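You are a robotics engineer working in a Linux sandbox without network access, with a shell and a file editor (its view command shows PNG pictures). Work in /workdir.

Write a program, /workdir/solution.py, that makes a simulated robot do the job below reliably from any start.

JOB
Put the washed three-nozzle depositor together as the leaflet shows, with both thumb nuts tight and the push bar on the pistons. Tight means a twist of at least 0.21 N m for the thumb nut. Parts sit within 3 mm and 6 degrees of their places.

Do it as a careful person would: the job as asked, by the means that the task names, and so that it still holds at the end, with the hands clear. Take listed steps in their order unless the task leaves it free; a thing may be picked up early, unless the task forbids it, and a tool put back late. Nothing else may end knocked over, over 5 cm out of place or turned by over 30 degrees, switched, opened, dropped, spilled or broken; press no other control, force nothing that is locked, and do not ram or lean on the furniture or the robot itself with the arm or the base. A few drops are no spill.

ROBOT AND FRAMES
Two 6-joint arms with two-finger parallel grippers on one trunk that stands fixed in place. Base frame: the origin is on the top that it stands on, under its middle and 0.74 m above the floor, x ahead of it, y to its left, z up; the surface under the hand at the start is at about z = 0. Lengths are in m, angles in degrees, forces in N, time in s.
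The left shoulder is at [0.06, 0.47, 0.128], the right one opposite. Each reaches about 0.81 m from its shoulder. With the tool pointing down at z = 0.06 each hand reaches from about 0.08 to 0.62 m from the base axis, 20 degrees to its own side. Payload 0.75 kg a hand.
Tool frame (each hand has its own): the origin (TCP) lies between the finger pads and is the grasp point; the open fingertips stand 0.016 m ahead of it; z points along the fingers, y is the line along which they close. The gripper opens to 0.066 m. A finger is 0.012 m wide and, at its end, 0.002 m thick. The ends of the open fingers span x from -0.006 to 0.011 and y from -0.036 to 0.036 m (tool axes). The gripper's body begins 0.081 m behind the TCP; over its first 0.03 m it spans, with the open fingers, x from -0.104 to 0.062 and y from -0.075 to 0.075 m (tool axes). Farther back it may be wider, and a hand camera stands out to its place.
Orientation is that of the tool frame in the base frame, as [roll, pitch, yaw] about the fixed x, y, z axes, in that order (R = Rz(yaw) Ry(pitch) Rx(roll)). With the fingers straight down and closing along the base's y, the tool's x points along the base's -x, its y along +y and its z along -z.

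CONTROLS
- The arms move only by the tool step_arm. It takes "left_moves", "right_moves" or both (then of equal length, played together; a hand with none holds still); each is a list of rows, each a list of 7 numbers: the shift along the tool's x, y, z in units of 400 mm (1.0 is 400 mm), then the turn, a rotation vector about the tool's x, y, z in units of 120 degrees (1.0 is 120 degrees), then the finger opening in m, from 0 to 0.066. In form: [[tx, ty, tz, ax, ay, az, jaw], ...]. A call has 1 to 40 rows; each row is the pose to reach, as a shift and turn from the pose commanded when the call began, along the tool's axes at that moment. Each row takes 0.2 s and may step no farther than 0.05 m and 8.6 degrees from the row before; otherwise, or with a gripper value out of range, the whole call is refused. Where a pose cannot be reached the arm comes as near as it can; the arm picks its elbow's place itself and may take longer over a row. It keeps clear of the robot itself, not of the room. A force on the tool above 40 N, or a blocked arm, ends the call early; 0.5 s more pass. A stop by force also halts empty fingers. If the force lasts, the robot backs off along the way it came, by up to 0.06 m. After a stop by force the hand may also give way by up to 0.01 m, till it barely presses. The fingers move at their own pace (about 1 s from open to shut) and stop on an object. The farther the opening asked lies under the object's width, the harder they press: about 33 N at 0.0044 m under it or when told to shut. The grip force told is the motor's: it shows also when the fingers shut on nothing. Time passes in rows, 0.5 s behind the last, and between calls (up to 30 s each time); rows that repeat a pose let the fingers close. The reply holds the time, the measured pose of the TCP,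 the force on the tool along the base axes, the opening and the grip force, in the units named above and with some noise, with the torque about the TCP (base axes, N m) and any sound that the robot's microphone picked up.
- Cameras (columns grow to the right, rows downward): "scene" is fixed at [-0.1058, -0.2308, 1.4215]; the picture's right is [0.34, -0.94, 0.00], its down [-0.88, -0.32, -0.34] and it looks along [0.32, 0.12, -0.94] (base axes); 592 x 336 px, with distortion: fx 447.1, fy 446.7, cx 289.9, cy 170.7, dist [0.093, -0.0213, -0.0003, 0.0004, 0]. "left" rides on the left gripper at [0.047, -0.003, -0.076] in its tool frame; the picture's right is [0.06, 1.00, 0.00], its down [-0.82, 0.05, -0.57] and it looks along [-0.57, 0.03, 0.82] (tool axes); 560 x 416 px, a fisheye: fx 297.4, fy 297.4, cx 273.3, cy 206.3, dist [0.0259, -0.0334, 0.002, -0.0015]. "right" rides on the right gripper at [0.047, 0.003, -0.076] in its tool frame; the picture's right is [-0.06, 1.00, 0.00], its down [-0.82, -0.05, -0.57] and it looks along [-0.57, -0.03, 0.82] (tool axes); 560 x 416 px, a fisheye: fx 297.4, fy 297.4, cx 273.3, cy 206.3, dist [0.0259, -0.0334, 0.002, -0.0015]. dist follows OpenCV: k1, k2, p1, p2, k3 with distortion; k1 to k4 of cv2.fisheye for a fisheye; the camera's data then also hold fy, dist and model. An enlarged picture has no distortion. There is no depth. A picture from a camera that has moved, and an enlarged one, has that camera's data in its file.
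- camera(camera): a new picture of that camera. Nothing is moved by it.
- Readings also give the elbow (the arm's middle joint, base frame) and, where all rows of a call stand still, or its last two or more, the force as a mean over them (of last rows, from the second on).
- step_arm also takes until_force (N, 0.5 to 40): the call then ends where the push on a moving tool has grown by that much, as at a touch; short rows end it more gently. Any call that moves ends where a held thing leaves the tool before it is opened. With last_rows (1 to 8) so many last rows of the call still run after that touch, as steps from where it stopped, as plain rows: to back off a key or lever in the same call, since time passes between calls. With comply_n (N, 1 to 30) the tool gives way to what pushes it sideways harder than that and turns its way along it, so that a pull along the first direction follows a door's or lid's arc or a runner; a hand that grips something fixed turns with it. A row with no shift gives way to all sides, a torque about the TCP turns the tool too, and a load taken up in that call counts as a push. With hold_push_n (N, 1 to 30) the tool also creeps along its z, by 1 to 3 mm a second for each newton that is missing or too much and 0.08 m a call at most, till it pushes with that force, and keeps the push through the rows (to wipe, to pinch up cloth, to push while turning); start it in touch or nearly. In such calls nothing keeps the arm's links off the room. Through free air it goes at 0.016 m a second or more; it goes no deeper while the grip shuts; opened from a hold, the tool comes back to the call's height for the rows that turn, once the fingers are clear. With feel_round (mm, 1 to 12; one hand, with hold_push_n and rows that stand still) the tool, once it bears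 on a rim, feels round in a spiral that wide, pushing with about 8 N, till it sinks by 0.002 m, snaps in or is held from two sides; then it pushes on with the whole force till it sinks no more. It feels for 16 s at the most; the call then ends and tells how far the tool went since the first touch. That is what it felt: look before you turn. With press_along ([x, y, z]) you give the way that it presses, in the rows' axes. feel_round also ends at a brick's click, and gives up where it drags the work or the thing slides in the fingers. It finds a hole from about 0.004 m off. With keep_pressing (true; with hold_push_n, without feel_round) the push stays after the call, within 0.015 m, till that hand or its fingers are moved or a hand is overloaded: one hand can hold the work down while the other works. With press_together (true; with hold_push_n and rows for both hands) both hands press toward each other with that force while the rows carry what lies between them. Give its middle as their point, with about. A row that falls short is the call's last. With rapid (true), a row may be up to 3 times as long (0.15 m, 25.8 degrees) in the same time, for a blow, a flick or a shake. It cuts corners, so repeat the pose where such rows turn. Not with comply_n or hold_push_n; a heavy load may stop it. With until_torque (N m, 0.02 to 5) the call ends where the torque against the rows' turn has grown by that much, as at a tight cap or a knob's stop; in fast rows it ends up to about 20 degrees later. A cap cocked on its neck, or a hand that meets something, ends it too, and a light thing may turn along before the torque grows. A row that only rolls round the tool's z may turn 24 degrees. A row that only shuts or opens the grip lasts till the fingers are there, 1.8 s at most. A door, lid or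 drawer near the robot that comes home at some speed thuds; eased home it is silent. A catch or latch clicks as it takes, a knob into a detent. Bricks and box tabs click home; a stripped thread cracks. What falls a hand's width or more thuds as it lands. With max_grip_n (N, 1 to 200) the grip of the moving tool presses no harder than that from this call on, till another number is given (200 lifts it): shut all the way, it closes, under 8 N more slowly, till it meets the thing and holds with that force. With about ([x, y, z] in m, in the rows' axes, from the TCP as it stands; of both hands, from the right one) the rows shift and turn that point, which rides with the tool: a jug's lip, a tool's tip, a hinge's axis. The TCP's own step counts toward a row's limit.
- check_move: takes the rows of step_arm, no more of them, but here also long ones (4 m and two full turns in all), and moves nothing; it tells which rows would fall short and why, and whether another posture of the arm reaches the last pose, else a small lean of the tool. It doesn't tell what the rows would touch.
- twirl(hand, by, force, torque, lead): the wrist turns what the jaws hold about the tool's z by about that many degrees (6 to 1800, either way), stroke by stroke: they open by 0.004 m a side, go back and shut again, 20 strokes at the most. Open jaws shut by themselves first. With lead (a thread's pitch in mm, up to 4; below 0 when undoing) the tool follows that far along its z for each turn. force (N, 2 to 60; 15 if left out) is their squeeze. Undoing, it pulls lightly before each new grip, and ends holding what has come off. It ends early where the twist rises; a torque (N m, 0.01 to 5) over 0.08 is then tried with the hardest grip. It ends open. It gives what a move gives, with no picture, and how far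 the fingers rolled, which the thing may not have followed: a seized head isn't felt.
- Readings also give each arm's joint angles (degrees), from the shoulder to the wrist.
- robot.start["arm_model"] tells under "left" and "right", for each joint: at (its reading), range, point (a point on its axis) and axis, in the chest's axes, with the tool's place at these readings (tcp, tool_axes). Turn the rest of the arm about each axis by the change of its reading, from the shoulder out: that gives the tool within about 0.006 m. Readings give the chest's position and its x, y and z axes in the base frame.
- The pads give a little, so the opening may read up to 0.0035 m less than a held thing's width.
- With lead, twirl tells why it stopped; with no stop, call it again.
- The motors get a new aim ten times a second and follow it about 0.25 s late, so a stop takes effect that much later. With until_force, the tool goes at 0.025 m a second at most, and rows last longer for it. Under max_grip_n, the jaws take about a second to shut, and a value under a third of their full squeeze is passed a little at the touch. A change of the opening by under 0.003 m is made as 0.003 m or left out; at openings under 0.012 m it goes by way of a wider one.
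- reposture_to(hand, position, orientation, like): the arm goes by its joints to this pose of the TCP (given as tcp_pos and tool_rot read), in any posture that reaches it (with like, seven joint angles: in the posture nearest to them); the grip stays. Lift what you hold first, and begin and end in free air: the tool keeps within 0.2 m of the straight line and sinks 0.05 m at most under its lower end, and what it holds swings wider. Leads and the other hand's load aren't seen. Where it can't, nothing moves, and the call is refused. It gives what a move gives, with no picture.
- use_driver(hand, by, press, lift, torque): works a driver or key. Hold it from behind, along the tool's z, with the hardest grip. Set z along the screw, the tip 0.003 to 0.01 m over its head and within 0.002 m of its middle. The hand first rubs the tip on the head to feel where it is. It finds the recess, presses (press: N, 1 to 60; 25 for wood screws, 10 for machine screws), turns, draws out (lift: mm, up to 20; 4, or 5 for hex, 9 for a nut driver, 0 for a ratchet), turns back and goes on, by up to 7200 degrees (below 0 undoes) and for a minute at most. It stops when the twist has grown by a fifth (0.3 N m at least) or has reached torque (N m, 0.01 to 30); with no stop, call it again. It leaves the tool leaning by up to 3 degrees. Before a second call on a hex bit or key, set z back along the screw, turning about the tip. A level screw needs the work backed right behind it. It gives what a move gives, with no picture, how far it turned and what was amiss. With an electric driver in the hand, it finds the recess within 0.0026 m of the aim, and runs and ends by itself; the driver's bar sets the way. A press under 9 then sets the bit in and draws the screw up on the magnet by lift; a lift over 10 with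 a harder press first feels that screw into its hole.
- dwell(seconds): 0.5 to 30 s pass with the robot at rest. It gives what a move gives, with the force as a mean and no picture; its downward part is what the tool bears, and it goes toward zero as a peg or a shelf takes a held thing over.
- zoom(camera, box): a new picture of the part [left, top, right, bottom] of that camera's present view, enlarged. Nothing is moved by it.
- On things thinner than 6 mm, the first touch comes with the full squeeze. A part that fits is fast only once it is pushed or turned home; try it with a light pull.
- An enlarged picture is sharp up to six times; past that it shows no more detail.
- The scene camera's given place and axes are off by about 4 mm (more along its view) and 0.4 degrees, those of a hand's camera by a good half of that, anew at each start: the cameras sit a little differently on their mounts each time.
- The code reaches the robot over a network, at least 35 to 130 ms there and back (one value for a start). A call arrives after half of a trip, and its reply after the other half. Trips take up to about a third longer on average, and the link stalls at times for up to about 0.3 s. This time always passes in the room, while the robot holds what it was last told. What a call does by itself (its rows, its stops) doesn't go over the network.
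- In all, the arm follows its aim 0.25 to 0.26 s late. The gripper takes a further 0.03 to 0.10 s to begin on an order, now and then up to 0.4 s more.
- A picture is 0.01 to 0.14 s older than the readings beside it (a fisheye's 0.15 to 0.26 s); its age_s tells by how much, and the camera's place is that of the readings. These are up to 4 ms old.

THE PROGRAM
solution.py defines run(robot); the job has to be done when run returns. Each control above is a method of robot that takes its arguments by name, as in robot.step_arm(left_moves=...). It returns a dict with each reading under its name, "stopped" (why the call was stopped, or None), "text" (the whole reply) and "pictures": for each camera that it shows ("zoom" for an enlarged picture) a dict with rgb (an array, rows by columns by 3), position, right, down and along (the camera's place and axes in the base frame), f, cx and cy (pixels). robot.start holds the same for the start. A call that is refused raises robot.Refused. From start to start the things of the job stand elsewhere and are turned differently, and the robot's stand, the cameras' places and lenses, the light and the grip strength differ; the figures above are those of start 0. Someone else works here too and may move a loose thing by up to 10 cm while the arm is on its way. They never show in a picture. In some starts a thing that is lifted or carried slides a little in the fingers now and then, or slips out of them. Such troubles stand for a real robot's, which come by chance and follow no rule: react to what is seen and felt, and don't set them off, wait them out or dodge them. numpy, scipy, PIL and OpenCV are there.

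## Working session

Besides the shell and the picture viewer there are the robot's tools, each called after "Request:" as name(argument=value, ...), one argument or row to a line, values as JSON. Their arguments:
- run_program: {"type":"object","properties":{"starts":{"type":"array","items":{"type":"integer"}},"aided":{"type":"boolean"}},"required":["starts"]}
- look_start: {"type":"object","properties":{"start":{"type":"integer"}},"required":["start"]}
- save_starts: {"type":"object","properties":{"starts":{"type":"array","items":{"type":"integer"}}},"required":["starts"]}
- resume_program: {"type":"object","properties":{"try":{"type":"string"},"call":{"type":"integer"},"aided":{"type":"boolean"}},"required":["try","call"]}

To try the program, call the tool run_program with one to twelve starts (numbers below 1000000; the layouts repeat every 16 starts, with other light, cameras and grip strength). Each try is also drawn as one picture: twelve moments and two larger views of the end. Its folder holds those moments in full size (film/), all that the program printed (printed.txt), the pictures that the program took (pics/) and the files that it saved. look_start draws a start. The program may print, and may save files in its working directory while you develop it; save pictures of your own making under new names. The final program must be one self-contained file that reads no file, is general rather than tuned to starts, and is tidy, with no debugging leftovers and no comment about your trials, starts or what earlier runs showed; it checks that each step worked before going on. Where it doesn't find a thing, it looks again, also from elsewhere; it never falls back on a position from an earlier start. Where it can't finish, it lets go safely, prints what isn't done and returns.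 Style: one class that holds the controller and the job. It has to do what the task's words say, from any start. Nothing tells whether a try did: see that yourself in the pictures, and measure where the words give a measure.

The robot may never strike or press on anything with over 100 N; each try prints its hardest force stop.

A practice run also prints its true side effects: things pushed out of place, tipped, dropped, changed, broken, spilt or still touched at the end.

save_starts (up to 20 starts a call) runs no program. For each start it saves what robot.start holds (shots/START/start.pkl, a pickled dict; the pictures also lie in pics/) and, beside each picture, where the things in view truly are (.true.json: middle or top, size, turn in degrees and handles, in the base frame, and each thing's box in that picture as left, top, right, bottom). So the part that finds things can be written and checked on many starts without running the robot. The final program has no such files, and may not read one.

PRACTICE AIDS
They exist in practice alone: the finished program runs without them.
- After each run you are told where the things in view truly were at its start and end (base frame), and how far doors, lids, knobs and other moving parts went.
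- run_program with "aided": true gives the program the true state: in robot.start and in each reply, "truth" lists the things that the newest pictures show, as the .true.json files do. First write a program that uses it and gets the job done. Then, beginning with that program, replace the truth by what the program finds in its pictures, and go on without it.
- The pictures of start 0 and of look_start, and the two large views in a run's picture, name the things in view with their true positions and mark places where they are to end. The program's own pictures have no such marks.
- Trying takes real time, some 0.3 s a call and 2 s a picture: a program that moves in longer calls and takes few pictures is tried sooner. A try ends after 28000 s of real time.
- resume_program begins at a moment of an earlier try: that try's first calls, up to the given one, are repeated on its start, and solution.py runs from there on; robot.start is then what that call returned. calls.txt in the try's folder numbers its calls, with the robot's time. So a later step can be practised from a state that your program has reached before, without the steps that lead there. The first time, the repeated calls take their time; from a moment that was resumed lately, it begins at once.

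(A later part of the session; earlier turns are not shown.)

```bash
cd /workdir; cat dev/h_moves.py; cat dev/z_dev.py dev/x_lib.py dev/x_all.py dev/k_run.py
```

```text
    # ------------------------------------------------------------ choosing how to move a part

    def place(self, seat):
        return self.where(self.frame) @ seat.pose if seat.on_frame else seat.pose

    def holds(self, form, T, rise, ignore=(), extra=0.0):
        """For each arm and grip: the cost of holding a part at T, lifting it by rise and backing off, and the tool's pose."""
        grips = GRIPS[form.name]
        tools = T @ spins_of(form)[:, None] @ np.array([grip.tool for grip in grips])
        back = -tools[..., :3, 2] * np.array([grip.back for grip in grips])[:, None]
        stages = np.stack([poses(tools[..., :3, 3] + shift, tools[..., :3, :3]) for shift in (0, back / 2, back, Z * rise / 2, Z * rise)])
        costs = []
        for arm in self.arms:
            q = self.joints(arm, stages)
            cost = np.maximum(strain(q[0]), 0.5 * strain(q).max(axis=0))
            cost[(np.abs(q - q[0]).max(axis=(0, -1)) > 0.8) | (tools[..., 2, 2] > 0.1)] = np.inf
            checked = np.zeros(cost.shape, bool)
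            while (due := ~checked & np.isfinite(cost) & (cost <= np.sort(cost, axis=0)[:3].max(axis=0))
                   & ~np.take_along_axis(checked, cost.argmin(axis=0)[None], axis=0)).any():
                room = self.clearance(arm, q[:, due], hand_balls(grips[0].opening / MM), extra, ignore).min(axis=0)
                cost[due] += np.where(room.min(axis=-1) < 0.3, np.inf, 0.4 * ((2.5 - room).clip(0) ** 2).sum(axis=-1))
                checked |= due
            costs.append(cost)
        return np.min(costs, axis=1) + self.bad_luck(grips, T), tools[np.argmin(costs, axis=1), np.arange(len(grips))]

    def bad_luck(self, grips, T):
        """A cost for the grips with which something has gone wrong near that place."""
        failed = [grip for grip, place in self.mishaps if grip and np.linalg.norm((place - T[:3, 3])[:2]) < 0.04]
        return 0.6 * np.array([failed.count(grip) for grip in grips])

    def stances(self, thing):
        """The poses that a thing may be said to have: some parts are the same either way up."""
        T, form = self.where(thing), thing.form
        flipped = T @ pose(Z * form.height, turn(X * np.pi))
        if not form.round:
            return [T if T[2, 2] > 0 else flipped]
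        return [axial_pose(each[:3, 3], each[:3, 2]) for each in ([T, flipped] if form is BARREL else [T])]

    def room_for(self, thing, T):
        """The least gap between the other things and this one, were it at each of the poses T."""
        points = balls_of(thing.form)[:, :3] @ np.swapaxes(T[..., :3, :3], -1, -2) + T[..., None, :3, 3]
        others = [(self.where(other), other.form) for other in self.things if thing not in (other, other.parent)]
        return np.min([gaps(points, *other, 0.06).min(axis=-1) for other in others + [(np.eye(4), MAST), (np.eye(4), BASES)]], axis=0)

    def rests(self, thing):
        """Free places on the table for a thing: some between the arms, and one near each."""
        spots = np.array(box(np.arange(0.1, 0.5, 0.025), np.arange(-0.45, 0.41, 0.025), (0,)))
        ways = rests_of(thing.form)
        candidates = poses(spots[:, None] + ways[:, :3, 3], ways[:, :3, :3])
        room = self.room_for(thing, candidates)
        free = room > 0.025
        crowding = 2 * (0.06 - room.max(axis=1)).clip(0)
        reach = np.array([np.linalg.norm((spots - arm.shoulder)[:, :2], axis=1) for arm in self.arms])
        chosen = []
        for rank, count in ((reach.max(axis=0), 5), (abs(reach[0] - 0.36), 1), (abs(reach[1] - 0.36), 1)):
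            for _ in range(count):
                taken = (np.linalg.norm(spots[:, None] - spots[chosen], axis=2) < 0.045).any(axis=1)
                chosen.append(np.where(free.any(axis=1) & ~taken, rank + crowding, np.inf).argmin())
        return [Record(pose=T, entry=0.0, on_frame=False, cost=1 - T[2, 2]) for T in candidates[chosen][free[chosen]]]

    def route(self, thing, seat, by_table):
        """The cheapest way to take a thing to its seat, or first to a rest from where it can better be taken there."""
        form, stances = thing.form, self.stances(thing)
        grips = GRIPS[form.name]
        own = np.array([grip.cost for grip in grips])
        picks = [self.holds(form, stance, 0.04) for stance in stances]
        picking = np.min([cost for cost, _ in picks], axis=0) + own

        def leg(to, cost, tools, later):
            a, k = np.unravel_index((picking + cost).argmin(), cost.shape)
            s = np.argmin([costs[a, k] for costs, _ in picks])
            return Record(cost=(picking + cost)[a, k] + later, thing=thing, arm=self.arms[a], grip=grips[k],
                          stance=stances[s], tool=picks[s][1][a, k], seat=to, end=tools[a, k])

        seating, tools = self.holds(form, self.place(seat), seat.entry + 0.02, [thing], 2 * MM)
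        if form is NUT:
            elbows = np.array([self.joints(arm, each)[:, 2] for arm, each in zip(self.arms, tools)])
            seating += [12 * grip.tilt ** 2 for grip in grips] + (55 * DEG - elbows).clip(0) / (5 * DEG)
        best = leg(seat, seating, tools, 0)
        if by_table and best.cost > picking.min() + seating.min() + RELAY:
            for rest in self.rests(thing):
                resting, tools = self.holds(form, rest.pose, 0.04, [thing])
                later = min((resting + own + seating).min(), 30 + 10 * angle(rest.pose[:3, 2], Z))
                best = min(best, leg(rest, resting, tools, later + rest.cost + RELAY), key=lambda way: way.cost)
        return best

    # ------------------------------------------------------------ picking and placing

    @staticmethod
    def following(form, old, new, tool):
        """Where a tool pose goes when the part that it holds goes from old to new, a round part without spinning."""
        R = swing(old[:3, 2], new[:3, 2]) @ old[:3, :3] if form.round else new[:3, :3]
        return pose(new[:3, 3], R) @ inverse(old) @ tool

    def pick(self, plan):
        """Take a thing as planned; False if it lies otherwise than the plan has it."""
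        arm, grip, thing = plan.arm, plan.grip, plan.thing
        self.trouble, self.tried = plan.stance[:3, 3], grip
        if thing.parent is None:
            self.assume(thing, plan.stance, self.covariance[thing.slot, thing.slot] + self.slacks(thing)[1])
        before = self.where(thing)
        for back in (grip.back + 0.025, grip.back):
            q = self.joints(arm, plan.tool @ pose(-Z * back))
            if np.isfinite(strain(q)):
                break
        arm.jaw = grip.opening
        self.travel(arm, q)
        if not self.look(arm, [thing])[0]:
            raise Setback(f"the {thing.form.name} is no longer where it was")
        goal = self.following(thing.form, before, self.where(thing), plan.tool)
        if np.linalg.norm(apply(goal, grip.pinch) - apply(plan.tool, grip.pinch)) > 0.012:
            return False
        self.line(arm, goal @ pose(-Z * (grip.back - 0.004)))
        self.settle(arm, goal @ pose(-Z * (grip.back - 0.004)), grip.pinch, 2.5 * MM)
        if not self.line(arm, goal @ pose(-Z * 0.004)):
            self.settle(arm, goal, grip.pinch, 1.0 * MM)
            self.grip(arm, 0)
        if arm.jaw > 0 or abs(arm.opening - grip.width + 2 * MM) > 4 * MM:
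            self.grip(arm, grip.opening)
            self.line(arm, goal @ pose(-Z * grip.back))
            raise Setback(f"the fingers missed the {thing.form.name}")
        arm.held, arm.grasp, thing.grip = thing, arm.opening, grip
        in_hand = squeezed(thing.form, inverse(self.where(arm)) @ self.where(thing), grip)
        self.assume(thing, in_hand, spread_of(0.3, 0.5), arm)
        self.loosen(thing, 2 * self.slacks(thing)[1])
        return True

    def tool_over(self, plan, height):
        """The tool pose, close to the planned one, that holds the part at a height over its seat."""
        form, planned = plan.thing.form, plan.end @ plan.thing.pose
        target = shifted(self.place(plan.seat), Z * height)
        if not form.round and planned[:3, 0] @ target[:3, 0] < 0:
            target = target @ flat_pose(0, 0, np.pi)
        return self.following(form, planned, target, plan.end)

    def height(self, plan):
        return self.where(plan.thing)[2, 3] - self.place(plan.seat)[2, 3]

    def look_at_seat(self, arm, seat, things):
        """Look at a seat and at things near it, and fit the frame by itself or by its plate; True if all are seen."""
        points = [apply(self.where(thing), thing.form.corners) for thing in things]
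        points.append(self.place(seat)[:3, 3] + box((-0.04, 0.04), (-0.04, 0.04), (seat.entry,)))
        marks = [self.frame] + [each.thing for each in self.seats if each.form is PLATE and each.thing] if seat.on_frame else []
        seen = self.look(arm, marks + things, np.vstack(points))
        return all(seen[len(marks):]) and (any(seen[:len(marks)]) or not marks)

    def line_up(self, plan):
        """Bring the held part just over its entry, by looking at both."""
        arm, entry = plan.arm, plan.seat.entry
        for height in (entry + 0.007, entry + 0.004):
            if not self.look_at_seat(arm, plan.seat, [plan.thing]):
                raise Setback(f"the {plan.thing.form.name} or its place can't be made out")
            self.settle(arm, self.tool_over(plan, height), plan.thing.pose[:3, 3], np.array([1, 1, 2.5]) * MM)

    def lower(self, plan):
        """Take the held part down till it bears. Below its entry it is steered only if nothing else keeps it upright."""
        arm, entry, form = plan.arm, plan.seat.entry, plan.thing.form
        stalls, sliding, height = 0, np.inf, self.height(plan)
        while stalls < (1 if height < 2 * MM and form is not BAR else 3) and height > -3 * MM:
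            step = np.clip(0.3 * min(height, abs(height - entry)), 3.5 * MM, 10 * MM)
            steered = height > entry or form in (PISTON, BAR)
            goal = self.tool_over(plan, height - step) if steered else shifted(self.where(arm), -Z * step)
            if self.line(arm, goal, afresh=False):
                break
            stalls, height = (stalls + 1) * (height - self.height(plan) < 0.8 * MM), self.height(plan)
            sliding = min(sliding, arm.force[2])
            if stalls and arm.force[2] > max(sliding, 4) + 8:
                break

    def feel(self, arm):
        """Feel round with the held part for the hole under it."""
        here = self.where(arm)
        above, below = linkage(arm.shoulder, self.joints(arm, np.stack([here, shifted(here, -0.03 * Z)]))).tool
        down = unit(below[:3, 3] - above[:3, 3]) @ linkage(arm.shoulder, arm.aim).tool[:3, :3]
        self.send(arm, [np.eye(4)] * 3, hold_push_n=8, feel_round=3, press_along=[*map(float, down)])
        arm.aim = arm.q

    def let_go(self, arm):
        """Open the hand and back it off from what it held."""
        thing, arm.held = arm.held, None
        self.assume(thing, self.where(thing), spread_of(2, 2))
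        self.grip(arm, thing.grip.opening)
        self.line(arm, self.where(arm) @ pose(-Z * thing.grip.back))

    def carry_over(self, plan):
        """Take the held part to just over its seat, first looking from above the frame whether that is still there."""
        arm, seat = plan.arm, plan.seat
        self.line(arm, shifted(self.where(arm), Z * 0.04))
        goal, balls = self.tool_over(plan, seat.entry + 0.02), self.bulk(arm)
        top = max(apply(self.where(thing), thing.form.corners)[:, 2].max() for thing in self.things if self.frame in (thing, thing.parent))
        rise = top + 0.01 - (apply(goal, balls[:, :3])[:, 2] - balls[:, 3]).min()
        if seat.on_frame and rise > 0.01:
            self.travel(arm, self.raised(arm, self.joints(arm, goal), goal[2, 3] + rise))
            self.check_frame(arm, seat)
        self.travel(arm, self.joints(arm, self.tool_over(plan, seat.entry + 0.02)))
        self.trouble = self.place(seat)[:3, 3]

    def check_frame(self, arm, seat):
        self.trouble = self.place(seat)[:3, 3]
        if not self.look_at_seat(arm, seat, []):
            raise Setback("the frame is no longer where it was")

    def bring(self, plan):
        """Carry the held part to its seat, work it in and let go of it."""
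        arm, seat, thing = plan.arm, plan.seat, plan.thing
        away = np.linalg.norm((self.where(thing) - self.place(seat))[:2, 3])
        inside = seat.on_frame and away < 0.008 and self.height(plan) < 0.55 * seat.entry
        if inside:
            self.line(arm, self.tool_over(plan, self.height(plan) + 2 * MM))
            self.lower(plan)
        else:
            self.carry_over(plan)
        for _ in range(0 if inside else 5):
            self.line_up(plan)
            self.lower(plan)
            if seat.on_frame and self.height(plan) > 0.55 * seat.entry:
                self.feel(arm)
            if not seat.on_frame or self.height(plan) < 0.55 * seat.entry:
                inside = True
                break
            self.line(arm, shifted(self.where(arm), Z * (seat.entry + 0.015 - self.height(plan))))
            self.loosen(self.frame, self.slacks(self.frame)[1])
        if not inside:
            raise Setback(f"the {thing.form.name} won't go into its place")
        self.let_go(arm)

    def check_seat(self, arm, seat, thing):
        """Look whether a thing sits in its seat, and note it there if it does."""
        form = thing.form
        lift = THREAD if form is NUT else 0
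        self.assume(thing, shifted(seat.pose, Z * lift), spread_of((0.5, 0.5, 1.5), 1.5 if form in (PISTON, BAR) else 0.7), self.frame)
        if form is BAR:
            self.loosen(thing, spread_of((3, 3, 0), 0))
        self.loosen(self.frame, self.slacks(self.frame)[0])
        if not self.look_at_seat(arm, seat, [thing]):
            self.assume(thing, self.where(thing), spread_of(5, 5))
            raise Setback(f"the {form.name} doesn't show in its place")
        top = apply(inverse(seat.pose) @ thing.pose, Z * form.height) - Z * (form.height + lift)
        seat.tries += 1
        if max(np.linalg.norm(top[:2]), top[2]) < min(2 + 0.5 * seat.tries, 4.5) * MM and angle(thing.pose[:3, 2], Z) < 4 * DEG:
            seat.thing = thing
            if form not in (PISTON, BAR):
                self.assume(thing, shifted(seat.pose, Z * lift), spread_of((0.4, 0.4, 0.1), (0.1, 0.1, 0.3)), self.frame)


# ================================================================ development only
import pickle, os, time, traceback
def one_thread():
    import ctypes
    cv2.setNumThreads(1)
        for n in ('openblas_set_num_threads','openblas_set_num_threads64_','scipy_openblas_set_num_threads64_','scipy_openblas_set_num_threads'):
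            try: getattr(ctypes.CDLL(l),n)(1)
            except Exception: pass
try: one_thread()
except Exception: pass
np.set_printoptions(suppress=True, linewidth=200, precision=2)
SHAPES={'depositor frame':FRAME,'depositor nozzle':NOZZLE,'depositor barrel':BARREL,'depositor piston':PISTON,'clamp plate':PLATE,'push bar':BAR,'thumb nut':NUT,'barrel drainer':LEFT_DRAINER,'piston drainer':RIGHT_DRAINER,'depositor leaflet':LEAFLET}
GRIPID={id(g):(n,k) for n in GRIPS for k,g in enumerate(GRIPS[n])}
def true_pose(t):
    R=turn(Z*t['yaw']*DEG)@turn(X*t['tilt']*DEG); return pose(np.array(t['centre'])-R[:,2]*t['size'][2]/2,R)
LOG=open('log.txt','w'); REC=open('rec.pkl','wb')
def log(*a,**k): print(*a,file=LOG,flush=True)
class Spy:
    def __init__(s,r): s.r=r; s.start=r.start; s.Refused=r.Refused; s.n=0; s.last=r.start; s.truth=r.start.get('truth'); s.clock=0
    def __getattr__(s,name):
        def call(**k):
            s.n+=1; out=getattr(s.r,name)(**k); s.last=out; s.clock=out.get('clock',s.clock)
            if out.get('pictures'): s.picture=list(out['pictures'].values())[0]; s.truth=out.get('truth')
            if out.get('stopped') or 'sound' in out['text'] or 'short' in out['text'] or name=='twirl':
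                log(f'  [{s.n}] {name}:',' | '.join(l for l in out['text'].split('\n') if not l.startswith(('left_','right_','chest','left joints','right joints','clock','truth')))[:600])
            return out
        return call
class Dev(DepositorJob):
    def __init__(s,robot):
        s.shot=None; s.t0=time.time(); s.cpu0=time.process_time(); os.makedirs('v',exist_ok=True)
        if 'scene' in (robot.start.get('pictures') or {}): super().__init__(Spy(robot))
        else: s.robot=Spy(robot)
    def say(s,*a): log(f'[{s.robot.n} t{s.robot.clock:.0f} r{time.time()-s.t0:.0f} c{time.process_time()-s.cpu0:.0f}]',*a,flush=True)
    def flush(s):
        if s.shot is None: return
        n,arm,v,p,items,cam,notes=s.shot; s.shot=None
        im=p['rgb'].copy(); bodies=[(T,f.solids) for T,f in items]
        for T,f in items:
            at=project(v,cam,apply(T,f.edges[visible_edges(v,cam,T,f.edges,bodies,pitch=6,most=500),:3]))[0]
            for x,y in at: cv2.circle(im,(int(x*16),int(y*16)),12,(0,255,0),-1,cv2.LINE_AA,4)
        cv2.imwrite(f'v/{n:04d}.jpg',im[...,::-1],[1,85])
        pickle.dump(dict({k:x for k,x in p.items() if k!='rgb'},n=n,hand=arm,items=[(T,f.name) for T,f in items],cam=cam,truth=s.robot.truth,**s.extra,jpg=cv2.imencode('.jpg',p['rgb'][...,::-1],[1,96])[1]),open(f'v/{n:04d}.pkl','wb'))
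        log(f'  view {n} {arm} f{v.f:.0f}',' '.join(notes),flush=True)
    def note_view(s,arm,text=None):
        n,a,v,p,_,_,notes=s.shot
        s.shot=(n,a,v,p,[(s.where(t),t.form) for t in s.things+[arm.hand]],s.where(arm.camera),notes+([text] if text else []))
        s.extra=dict(q=arm.q,errors=arm.errors.copy(),opening=arm.opening,tool=s.where(arm),mount=arm.camera.pose,held=arm.held and arm.held.form.name)
    def view(s,arm,*a,**k):
        s.flush(); v=super().view(arm,*a,**k); s.shot=(s.robot.n,arm.name,v,s.robot.picture,None,None,[]); s.note_view(arm); return v
    def take(s,reply): s.flush(); return super().take(reply)
    def send(s,arm,moves,**o):
        r=super().send(arm,moves,**o); l=s.robot.last
        pickle.dump(dict(n=s.robot.n,arm=arm.name,aim=arm.aim,q=arm.q,F=arm.force,M=l[arm.name+'_ft_torque'],stopped=r,o=o),REC); REC.flush()
        if 'hold_push_n' in o: log('  ',l['text'].split('clock')[0][:400],[x for x in l['text'].split('\n') if not x.startswith(('left','right','chest','clock','truth'))])
        return r
    def measure(s,view,arm,thing,*a,**k):
        rel=lambda: inverse(s.where(arm.camera))@s.where(thing)
        before=rel(); r=super().measure(view,arm,thing,*a,**k); after=rel()
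        if r is not None and s.shot and s.shot[2] is view:
            rot=angle(before[:3,2],after[:3,2]) if thing.form.round else np.linalg.norm(step_between(before,after)[3:])
            s.note_view(arm,f'{thing.form.name[:8]}:{r:.2f}({np.linalg.norm(after[:3,3]-before[:3,3])*1e3:.1f},{rot/DEG:.1f})')
        return r
    def versus(s,thing):
        T=s.where(thing); c=T[:3,3]+T[:3,2]*thing.form.height/2
        ts=[t for t in s.robot.truth or [] if t['name'] in SHAPES and SHAPES[t['name']].name==thing.form.name]
        if not ts: return ''
        t=min(ts,key=lambda t:np.linalg.norm(c-t['centre'])); return f"{thing.form.name} est {c*1e3} tilt {angle(T[:3,2],Z)/DEG:.1f} yaw {yaw_of(T)/DEG:.1f} true {t['centre']} tilt {t['tilt']} yaw {t['yaw']}"
    def save(s,name='state.pkl'):
        s.flush(); d={k:v for k,v in s.__dict__.items() if k not in('robot','shot','t0','cpu0','extra')}
        P=pickle.Pickler(open(name,'wb')); P.persistent_id=lambda o: 'Record' if o is Record else GRIPID[id(o)] if id(o) in GRIPID else o.name if isinstance(o,Record) and hasattr(o,'edges') and (o.name=='hand' or o in SHAPES.values()) else None; P.dump(d); s.say('saved',name)
    def load(s,name):
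        U=type('U',(pickle.Unpickler,),{'find_class':lambda u,m,n:Record if n in('SimpleNamespace','Record') else pickle.Unpickler.find_class(u,m,n)})(open(name,'rb')); U.persistent_load=lambda n:Record if n=='Record' else GRIPS[n[0]][n[1]] if isinstance(n,tuple) else {f.name:f for f in list(SHAPES.values())+[hand_shape(66)]}[n]; s.__dict__.update(U.load()); s.take(s.robot.start)
    def survey(s,near=None):
        if REAL: return super().survey(near)
        spots=[(.34,.30),(.22,.42),(.47,.40),(.48,.14),(.25,.08),(.34,-.26),(.25,-.08),(.48,-.14),(.47,-.40),(.22,-.42)] if near is None else [near[:2]]*2
        used=[]; done=[]
        if near is not None:
            for t in list(s.things):
                if t.parent is None and t.form.name not in LANDMARKS and np.linalg.norm(s.where(t)[:2,3]-near[:2])<.15 and t.form is not LEAFLET: s.forget(t)
        for x,y in spots:
            van=s.vantage(np.array([x,y,.02]),used if near is not None else ()); used.append(van.way); arm=van.arm; v=s.overview(van)
            for t in s.robot.truth:
                f=SHAPES[t['name']]; T=true_pose(t); cov=spread_of((.5,.5,.1),(.03,.03,.4)) if t['tilt']==0 else spread_of(3,8)
                mid=lambda o:apply(s.where(o),Z*f.height/2); same=[o for o in s.things if o.form is f]
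                if f.name in LANDMARKS+('leaflet',) and same:
                    if np.linalg.norm(mid(same[0])-t['centre'])>.008 and f is not LEAFLET: s.assume(same[0],T,cov)
                elif not any(np.linalg.norm(mid(o)-t['centre'])<.012 for o in same):
                    o=s.new_thing(f,T,cov)
                    if f is FRAME: s.frame=o
            order=sorted([t for t in s.things if t.form in (FRAME,LEFT_DRAINER,RIGHT_DRAINER,PLATE)],key=lambda t:np.linalg.norm(s.where(t)[:2,3]-(x,y)))
            for t in order: s.measure(v,arm,t)
            s.measure(v,arm,arm.hand)
            for t in s.things:
                if t not in order and t.form is not LEAFLET and t.parent is None: s.measure(v,arm,t)
    def line(s,arm,goal,*a,**k):
        r=super().line(arm,goal,*a,**k); p=getattr(s,'tracing',None)
        if p: LOG.write('(%.1f %.1f %.1f|%d) '%(*(inverse(s.place(p.seat))@s.where(p.thing))[:3,3]*1e3,arm.force[2]))
        return r
    def lower(s,p):
        s.tracing=p
        try: super().lower(p)
        finally: s.tracing=None
        s.say('lowered %.1f'%(s.height(p)*1e3),'elbow %.0f'%(p.arm.q[2]/DEG))
    def pick(s,p):
        s.say('PICK',p.thing.form.name,p.arm.name,'tilt %.0f'%(p.grip.tilt/DEG),'z %.0f'%(apply(p.grip.tool,p.grip.pinch)[2]*1e3),'cost %.2f'%getattr(p,'cost',0),'from',p.stance[:3,3]*1e3,'%.0f'%(angle(p.stance[:3,2],Z)/DEG),'to',s.place(p.seat)[:3,3]*1e3,'' if p.seat.on_frame else 'TABLE %.0f'%(yaw_of(p.seat.pose)/DEG))
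        r=super().pick(p); s.say('picked',r,p.arm.opening); return r
    def check_seat(s,arm,seat,t):
        try: super().check_seat(arm,seat,t)
        finally: s.say('SEAT',seat.thing is t,s.versus(t))
    def slide_frame(s,p): super().slide_frame(p); s.say(s.versus(s.frame),'awk',s.awkwardness(s.where(s.frame)[None]))
    def stroke(s,arm,seat,first,by,force,**o):
        r=super().stroke(arm,seat,first,by,force,**o); s.say('stroke',arm.name,'%.0f of %.0f gap %.1f twist %.2f w %.1f'%((arm.q[5]-first)/DEG,by/DEG,seat.thing.pose[2,3]*1e3-150,arm.twist,arm.opening*1e3),s.versus(seat.thing).split('true')[-1]); return r
    def steady_twist(s,arm): a=arm.twist; r=super().steady_twist(arm); LOG.write('tw %.0f %.2f %.2f; '%(arm.q[5]/DEG,a,r)); return r
    def persist(s,step):
        def logged():
            try: step()
            except Exception as e: s.say('SETBACK',repr(e)); raise
        r=super().persist(logged); s.stepno=getattr(s,'stepno',0)+1; s.save(f'step{s.stepno}.pkl'); return r
REAL=False
def aim(s,arm,x,y,z=0.3,yaw=0,pitch=0):
    T=pose((x,y,z),turn(Z*yaw*DEG)@turn(-Y*pitch*DEG)@DOWN); s.travel(arm,s.joints(arm,T))
def of(s,form): return [t for t in s.things if t.form.name==form.name]
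def run(robot):
    s=Dev(robot)
    try: main(s)
    except Exception: log(traceback.format_exc()); s.flush()
def resume(s,path):
    s.load(path); k=s.stepno; steps=s.steps; s.steps=lambda:steps()[k:]; Dev.steps=lambda s:DepositorJob.steps(s)[k:]; del s.steps; s.assemble()
def main(s): s.assemble()


def run(robot):
    DepositorJob(robot).assemble()
```

```bash
cd /workdir; cat dev/e_find.py; cat dev/f_grips.py; cat dev/x_survey.py
```

```text
# ---------------------------------------------------------------- searching several views for a shape

WOOD, BLUISH, SCARLET, PINK, BLACK, DUSKY, GREY = 1 << np.arange(7, dtype=np.uint8)
CELL = 3
PLAIN = BLACK | DUSKY | GREY | PINK

# For each shape: how many there are, its colours, the tilts that it rests at,
# and the heights in mm that it stands at on the table, on a drainer and on the frame.
KINDS = {LEFT_DRAINER: (1, BLUISH, (0,), (0, 0, 0)), RIGHT_DRAINER: (1, BLUISH, (0,), (0, 0, 0)),
         LEAFLET: (1, PLAIN | SCARLET, (0,), (0, 0, 0)), FRAME: (1, DUSKY | GREY, (0,), (0, 0, 0)),
         PLATE: (1, SCARLET, (0,), (0, 20, 142)), BAR: (1, BLACK | DUSKY, (0,), (0, 20, 190)),
         BARREL: (3, PLAIN | SCARLET, (0, 90), (0, BOARD_TOP, DECK)), PISTON: (3, PLAIN, (0, 95.5), (0, BOARD_TOP, 76)),
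         NOZZLE: (3, PLAIN, (0,), (0, 18, 32)), NUT: (2, BLACK | DUSKY, (0, 38), (0, BOARD_TOP, 157.5))}
DRAINERS = LEFT_DRAINER, RIGHT_DRAINER
FURNITURE = DRAINERS + (LEAFLET, FRAME)
PARTS = PLATE, BAR, BARREL, NOZZLE, NUT, PISTON


def colours_of(view):
    """A colour class for each cell of a view, judged against the wood of the table, which is the warmest plain thing."""
    r, g, b = np.log(view.rgb[CELL // 2::CELL, CELL // 2::CELL] + 6).transpose(2, 0, 1)
    warmth, redness = r - b, r + b - 2 * g
    plain = (redness < np.median(redness) + 0.15) & (g > np.median(g) - 0.4)
    wood = plain & (warmth > np.percentile(warmth[plain], 90) - 0.15)
    warmth, redness, light = (layer - np.median(layer[wood]) for layer in (warmth, redness, g))
    blue = np.median(np.r_[warmth[warmth < -0.7], -0.95])
    return np.select([warmth < blue + 0.15, redness > 0.55, light < -0.7, warmth > -0.14, light < -0.25, redness > 0.13],
                     [BLUISH, SCARLET, BLACK, WOOD, DUSKY, PINK], GREY).astype(np.uint8)


def grown(mask, cells=1):
    return cv2.dilate(mask.astype(np.uint8), np.ones((2 * cells + 1,) * 2, np.uint8)) > 0


def sight_of(view, camera, surroundings):
    """A view with its camera's pose, the colours that each cell may show as it is, and where a thing could hide."""
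    colours = colours_of(view)
    ways = rays(view, camera, np.indices(colours.shape)[::-1].transpose(1, 2, 0) * CELL + CELL // 2)
    floor = camera[:3, 3] + ways * camera[2, 3] / np.maximum(-ways[..., 2:], 0.05)
    beyond = ((floor[..., :2] < WORK_LOW) | (floor[..., :2] > WORK_HIGH)).any(axis=-1)
    beyond = grown(beyond | blocked(camera[:3, 3], floor.reshape(-1, 3), surroundings).reshape(colours.shape), 3)
    return Record(view=view, camera=camera, bodies=list(surroundings), colours=colours, ways=ways, floor=floor,
                  explained=np.where(beyond, np.uint8(255), WOOD), screened=beyond)


def explain(sight, T, form):
    """Note in a sight that a thing stands at T."""
    def covered(solids):
        return blocked(sight.camera[:3, 3], sight.floor.reshape(-1, 3), [(T, solids)]).reshape(sight.colours.shape)

    sight.bodies.append((T, form.solids))
    inside = covered(form.solids)
    if form in DRAINERS:
        sight.explained[grown(inside)] |= BLUISH
        sight.explained[grown(inside) & grown(~inside)] |= GREY | DUSKY
        sight.screened |= covered([part for part in form.solids if part.corners[:, 2].max() > 0.02])
    else:
        sight.explained[grown(inside)] = 255
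        sight.screened |= inside


def evidence_in(sight, form):
    """For each cell: 1 where a colour of the shape is unexplained, -1 where the background shows, else 0."""
    palette = KINDS[form][1]
    fresh = sight.colours & palette & ~sight.explained > 0
    bare = (sight.colours & (WOOD | BLUISH) & ~palette > 0) & ~sight.screened
    return np.pad(fresh.astype(np.float32) - bare, 1)


def isolated(evidence):
    """Evidence for a small thing, which counts the less the more there is round it."""
    return np.where(evidence > 0, 1 - cv2.GaussianBlur(evidence.clip(0), (0, 0), 6), 0.6 * evidence)


@functools.lru_cache
def skin_of(form):
    """Points spread evenly over a shape's surface, and their normals, each as long as its share of the area."""
    points, normals = [], []
    hulls = [ConvexHull(part.corners) for part in form.solids]
    share = sum(hull.area for hull in hulls) / (800 if form in FURNITURE else 240)
    for part, hull in zip(form.solids, hulls):
        a, b, c = hull.points[hull.simplices].transpose(1, 0, 2)
        k = np.searchsorted(np.cumsum(np.linalg.norm(np.cross(b - a, c - a), axis=1) / 2), np.arange(share / 2, hull.area, share))
        s, t = (np.arange(len(k))[:, None] * (0.7549, 0.5698) % 1).T[..., None]
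        at = a[k] + np.sqrt(s) * ((b - a)[k] + t * (c - b)[k])
        solid_there = (np.linalg.norm(at[:, None, :2] - part.holes[:, :2], axis=2) > part.holes[:, 2]).all(axis=1)
        points.append(at[solid_there])
        normals.append(hull.equations[k[solid_there], :3] * share)
    return np.vstack(points).astype(np.float32), np.vstack(normals).astype(np.float32)


def coverage(sight, evidence, form, T):
    """For poses T: the sum of the evidence within the shape's outline, in pixels."""
    (points, normals), view, total = skin_of(form), sight.view, np.zeros(len(T))
    local = (inverse(sight.camera) @ T).astype(np.float32)
    reach = np.linalg.norm(points, axis=1).max() * 1.6
    near = (np.abs(local[:, :2, 3] + local[:, 2:3, 3] * (view.centre - view.size / 2) / view.f)
            < local[:, 2:3, 3] * view.size / 2 / view.f + reach).all(axis=1)
    local = local[near]
    x, y, z = (local[:, :3, :3].reshape(-1, 3) @ points.T + local[:, :3, 3].reshape(-1, 1)).reshape(-1, 3, len(points)).transpose(1, 0, 2)
    scale = np.float32(view.f) / np.maximum(z, 0.03)
    u, v = (np.clip(slope * scale / CELL + np.float32((centre + 0.5) / CELL + 1), 0, len(evidence) - 1).astype(np.int32)
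            for slope, centre in zip((x, y), view.centre))
    facing = np.einsum("nij,ni->nj", local[:, :3, :3], local[:, :3, 3]) @ normals.T + (points * normals).sum(axis=1)
    total[near] = (evidence.ravel().take(v * len(evidence) + u) * np.abs(facing) * scale * scale * scale).sum(axis=1) / view.f / 2
    return total


def lowest(form, R):
    return (R[..., 2, :] @ form.corners.T).min(axis=-1)


def set_down(form, T, free, things):
    """The poses T, but for those that are free, each brought to rest on what stands under it."""
    under = np.zeros(len(T), int)
    for place, support in things:
        if support in DRAINERS + (FRAME,):
            over = T[:, :3, 3] * (1, 1, 0) + Z * (DECK - 4 if support is FRAME else 4) * MM
            under[gaps(over, place, support, 0.01) < 0] = 1 + (support is FRAME)
    level = np.where(T[:, 2, 2] > 0.999, np.take(KINDS[form][3], under), np.take((0, BOARD_TOP, DECK), under)) * MM
    T[~free, 2, 3] = (level - lowest(form, T[:, :3, :3]))[~free]
    return T


def seeds_for(form, sights, evidences, rng, count=5000):
    """Poses that put the shape behind unexplained cells, and which of them are free to tilt, not resting flat."""
    cells = [np.argwhere(evidence[1:-1, 1:-1] > 0) for evidence in evidences]
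    ways = np.vstack([sight.ways[tuple(at.T)] for sight, at in zip(sights, cells)])
    eyes = np.repeat([sight.camera[:3, 3] for sight in sights], [len(at) for at in cells], axis=0)
    k = rng.integers(len(ways), size=count)
    _, _, tilts, levels = KINDS[form]
    free = rng.random(count) < 0.5 * (form not in FURNITURE)
    tilt = np.where(free, np.arccos(rng.uniform(-1, 1, count)), rng.choice(tilts, count) * DEG)
    R = about(Z, rng.uniform(0, 2 * np.pi, count)) @ about(Y, tilt) @ about(Z, free * rng.uniform(0, 2 * np.pi, count))
    level = np.where(tilt > 0, free * rng.exponential(10, count), rng.choice(levels, count)) * MM - lowest(form, R)
    offset = np.einsum("nij,nj->ni", R, rng.choice(skin_of(form)[0], count))
    hit = eyes[k] + ways[k] * ((level + offset[:, 2] - eyes[k, 2]) / np.minimum(ways[k, 2], -0.05))[:, None]
    return poses(hit - offset, R), free


def distinct(form, T, scores, count, apart):
    """The best few of the poses T, such that some point of the shape lies that far apart in any two."""
    marks = T[:, None, :3, 3] + np.array([Z * 0, Z * form.height] + [X * 0.1] * (not form.round)) @ np.swapaxes(T[:, :3, :3], 1, 2)
    chosen, scores = [], scores.copy()
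    while len(chosen) < count and scores.max() > 0:
        chosen.append(scores.argmax())
        scores[np.linalg.norm(marks - marks[chosen[-1]], axis=2).max(axis=1) < apart] = 0
    return chosen


def colour_search(form, sights, things, rng):
    """The few poses in which a shape explains the most of what is unexplained in the sights."""
    evidences = [evidence_in(sight, form) for sight in sights]
    if max(evidence.max() for evidence in evidences) <= 0:
        return []
    weighed = [isolated(evidence) for evidence in evidences] if form in (NOZZLE, NUT, PISTON) else evidences
    middle = Z * form.height / 2
    size = np.linalg.norm(form.corners - middle, axis=1).max()

    def score(T):
        return sum(coverage(*each, form, T) for each in zip(sights, weighed)) * (T[:, 2, 3] + lowest(form, T[:, :3, :3]) > -3 * MM)

    def best_of_both_kinds(count, apart):
        return [k for kind in (False, True) for k in distinct(form, T, scores * (free == kind), count, apart * size)]

    T, free = seeds_for(form, sights, evidences, rng)
    scores = score(set_down(form, T, free, things))
    keep = best_of_both_kinds(20, 0.5)
    T, free, scores = T[keep], free[keep], scores[keep]
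    for scale in np.geomspace(0.25 * size, 0.02 * size, 12) if keep else ():
        steps = rng.normal(size=(len(T), 30, 6)) * np.where(free[:, None], 1, (1, 1, 0, 0, 0, 1))[:, None] * scale
        steps *= np.linspace(0, 1.5, 30)[:, None] * np.r_[np.ones(3), np.full(3, 1.5 / size)]
        R = Rotation.from_rotvec(steps[..., 3:].reshape(-1, 3)).as_matrix().reshape(len(T), -1, 3, 3) @ T[:, None, :3, :3]
        tries = poses((T[:, :3, 3] + T[:, :3, :3] @ middle)[:, None] + steps[..., :3] - R @ middle, R).reshape(-1, 4, 4)
        scores = score(set_down(form, tries, np.repeat(free, 30), things)).reshape(len(T), -1)
        T, scores = tries[30 * np.arange(len(T)) + scores.argmax(axis=1)], scores.max(axis=1)
    found = []
    for k in best_of_both_kinds(8 if form in DRAINERS else 5, 0.25) if keep else ():
        net, telling, whole = np.array([[coverage(sight, each, form, T[k:k + 1])[0] for each in (evidence, np.abs(evidence), np.pad(1 + 0 * evidence[1:-1, 1:-1], 1))]
                                        for sight, evidence in zip(sights, evidences)]).T
        found.append(Record(pose=T[k], free=free[k], area=scores[k], fill=net.sum() / (0.7 * telling + 0.3 * whole).sum(),
                            sights=[sights[i] for i in np.argsort(-net) if net[i] > 0.1 * net.max()]))
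    return found


def search(form, sights, things, rng):
    """Where a shape may stand, likeliest first: found by its colours, then fitted and judged by its edges."""
    found = []
    for each in colour_search(form, sights, things, rng):
        slack = spread_of(12, 3) if form in DRAINERS else spread_of(3, 10) if each.free else spread_of((3, 3, 0.5), (0.2, 0.2, 4))
        to_origin = carried(apply(each.pose, Z * form.height / 2), each.pose[:3, 3])
        groups = [[sight] for sight in each.sights[:4]] if form in DRAINERS else [each.sights[:5]]
        fits = [(fit(group, each.pose, to_origin @ slack @ to_origin.T, form, rng), group) for group in groups]
        fits = [(result, group) for result, group in fits if result]
        if fits and (len(each.sights) > 1):
            each.fit, each.sights = max(fits, key=lambda pair: pair[0].count * (pair[0].support - 0.35))
            each.merit = each.fit.support + 0.2 * each.fill - (0.04 if form.round and form is not NOZZLE else 0.12) * each.free
            if form in DRAINERS:
                each.merit = sum(result.count * (result.support - 0.35) for result, _ in fits) / 500
            found.append(each)
    return sorted(found, key=lambda each: -each.merit)


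# ---------------------------------------------------------------- ways to hold the parts

def grips_for(width, opening, top, pinches, tilts, offset=PAD_MIDDLE):
    """Grips across a part's y. A pinch is (x, z) on the part, how deep it lies in the fingers, and a cost."""
    grips = []
    for (x, z, depth, cost), tilt in itertools.product(pinches, np.radians(tilts)):
        R = turn(Y * tilt) @ DOWN
        tool = pose((np.array([x, 0, z]) - R @ (offset, 0, TIP - depth)) * MM, R)
        back = depth + max((top - z) * np.cos(tilt), -z * np.cos(tilt)) + 0.5 * width * abs(np.sin(tilt)) + 10
        grips.append(Record(tilt=tilt, tool=tool, pinch=np.array([offset, 0, TIP - depth]) * MM, back=back * MM,
                            width=width * MM, opening=opening * MM, cost=cost + 0.8 * tilt ** 2 - 0.1 * tilt))
    return grips


def balls_of(form):
    """Balls that stand for a carried part: its solids' middles and rims."""
    points = form.edges[:, :3]
    points = points[np.unique((points / 0.012).round(), axis=0, return_index=True)[1]]
    return np.column_stack([points, np.full(len(points), 2 * MM), np.full(len(points), 2 * MM)])


GRIPS = {
    "frame": grips_for(57, 66, 62, [(x, 56, 8, abs(x) / 100) for x in (-28, -14, 0, 14, 28)], (-30, -15, 0, 15, 30)),
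    "nozzle": grips_for(30, 46, 44, [(0, 36, 4, 0), (0, 38, 3, 0.3)], range(-150, 151, 15)),
    "barrel": grips_for(40, 58, 80, [(0, 64, 8, 0), (0, 48, 7, 0.2)], range(-90, 91, 15)),
    "clamp plate": grips_for(52, 66, 8, [(0, 4, 7, 0)], range(-40, 41, 10)),
    "thumb nut": grips_for(30, 46, 17, [(0, 11, 4, 0)], range(-150, 151, 15), offset=0),
    "piston": grips_for(14, 34, 132, [(0, 104, 8, 0), (0, 96, 4, 0.2), (0, 60, 4, 0.4), (0, 36, 4, 0.6)], range(-135, 136, 15)),
    "push bar": grips_for(28, 48, 14, [(0, 8, 6, 0)], range(-40, 41, 10)),
}
NUT_GRIP, PITCH, THREAD = 22 * MM, 1.25 * MM, 7.5 * MM
SNUG, TIGHT = 0.14, 0.35


def spins_of(form):
    """The turns about its own z that leave a shape as it was."""
    return poses(np.zeros(3), about(Z, np.radians(np.arange(0, 360, 15 if form.round else 180))))


def rests_of(form):
    """The poses in which a part can be set down on the table, with its middle over the origin."""
    tilts = {"nozzle": (90,), "thumb nut": (0, 90), "barrel": (0, 90), "piston": (0, 95.5)}.get(form.name, (0,))
    rests = []
    for tilt in tilts:
        for heading in range(0, 360 if tilt else 1 if form.round else 180, 45):
            R = turn(Z * heading * DEG) @ turn(Y * tilt * DEG)
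            rests.append(pose((*-R[:2, 2] * form.height / 2, -(form.corners @ R[2]).min()), R))
    return np.array(rests)


def spread_of(shift, tilt):
    """A covariance from standard deviations in mm and degrees."""
    return np.diag(np.r_[np.broadcast_to(shift, 3) * MM, np.broadcast_to(tilt, 3) * DEG] ** 2)


def axial_pose(foot, axis):
    """The pose of a round part, with its x in the upright plane through its axis."""
    side = unit(np.cross(Z, axis)) if angle(axis, Z) % np.pi > 1e-3 else Y
    side = unit(side - axis * (side @ axis))
    return pose(foot, np.column_stack([np.cross(side, axis), side, axis]))


def squeezed(form, T, grip):
    """A part's pose in the tool's axes once the fingers have shut on it and drawn it to their middle."""
    pinched = apply(inverse(T), grip.pinch) * (not form.round, 0, 1)
    axis = T[:3, 2] if form.round else T[:3, 1]
    R = swing(axis, unit(axis * (1, 0, 1)) if form.round else Y * np.sign(axis[1])) @ T[:3, :3]
    return pose(apply(T, pinched) * (1, 0, 1) - R @ pinched, R)
def main(s):
    pickle.dump(s.robot.start,open('start.pkl','wb'))
    for x,y in SPOTS: s.overview(s.vantage(np.array([x,y,.02])))
    s.flush()
```

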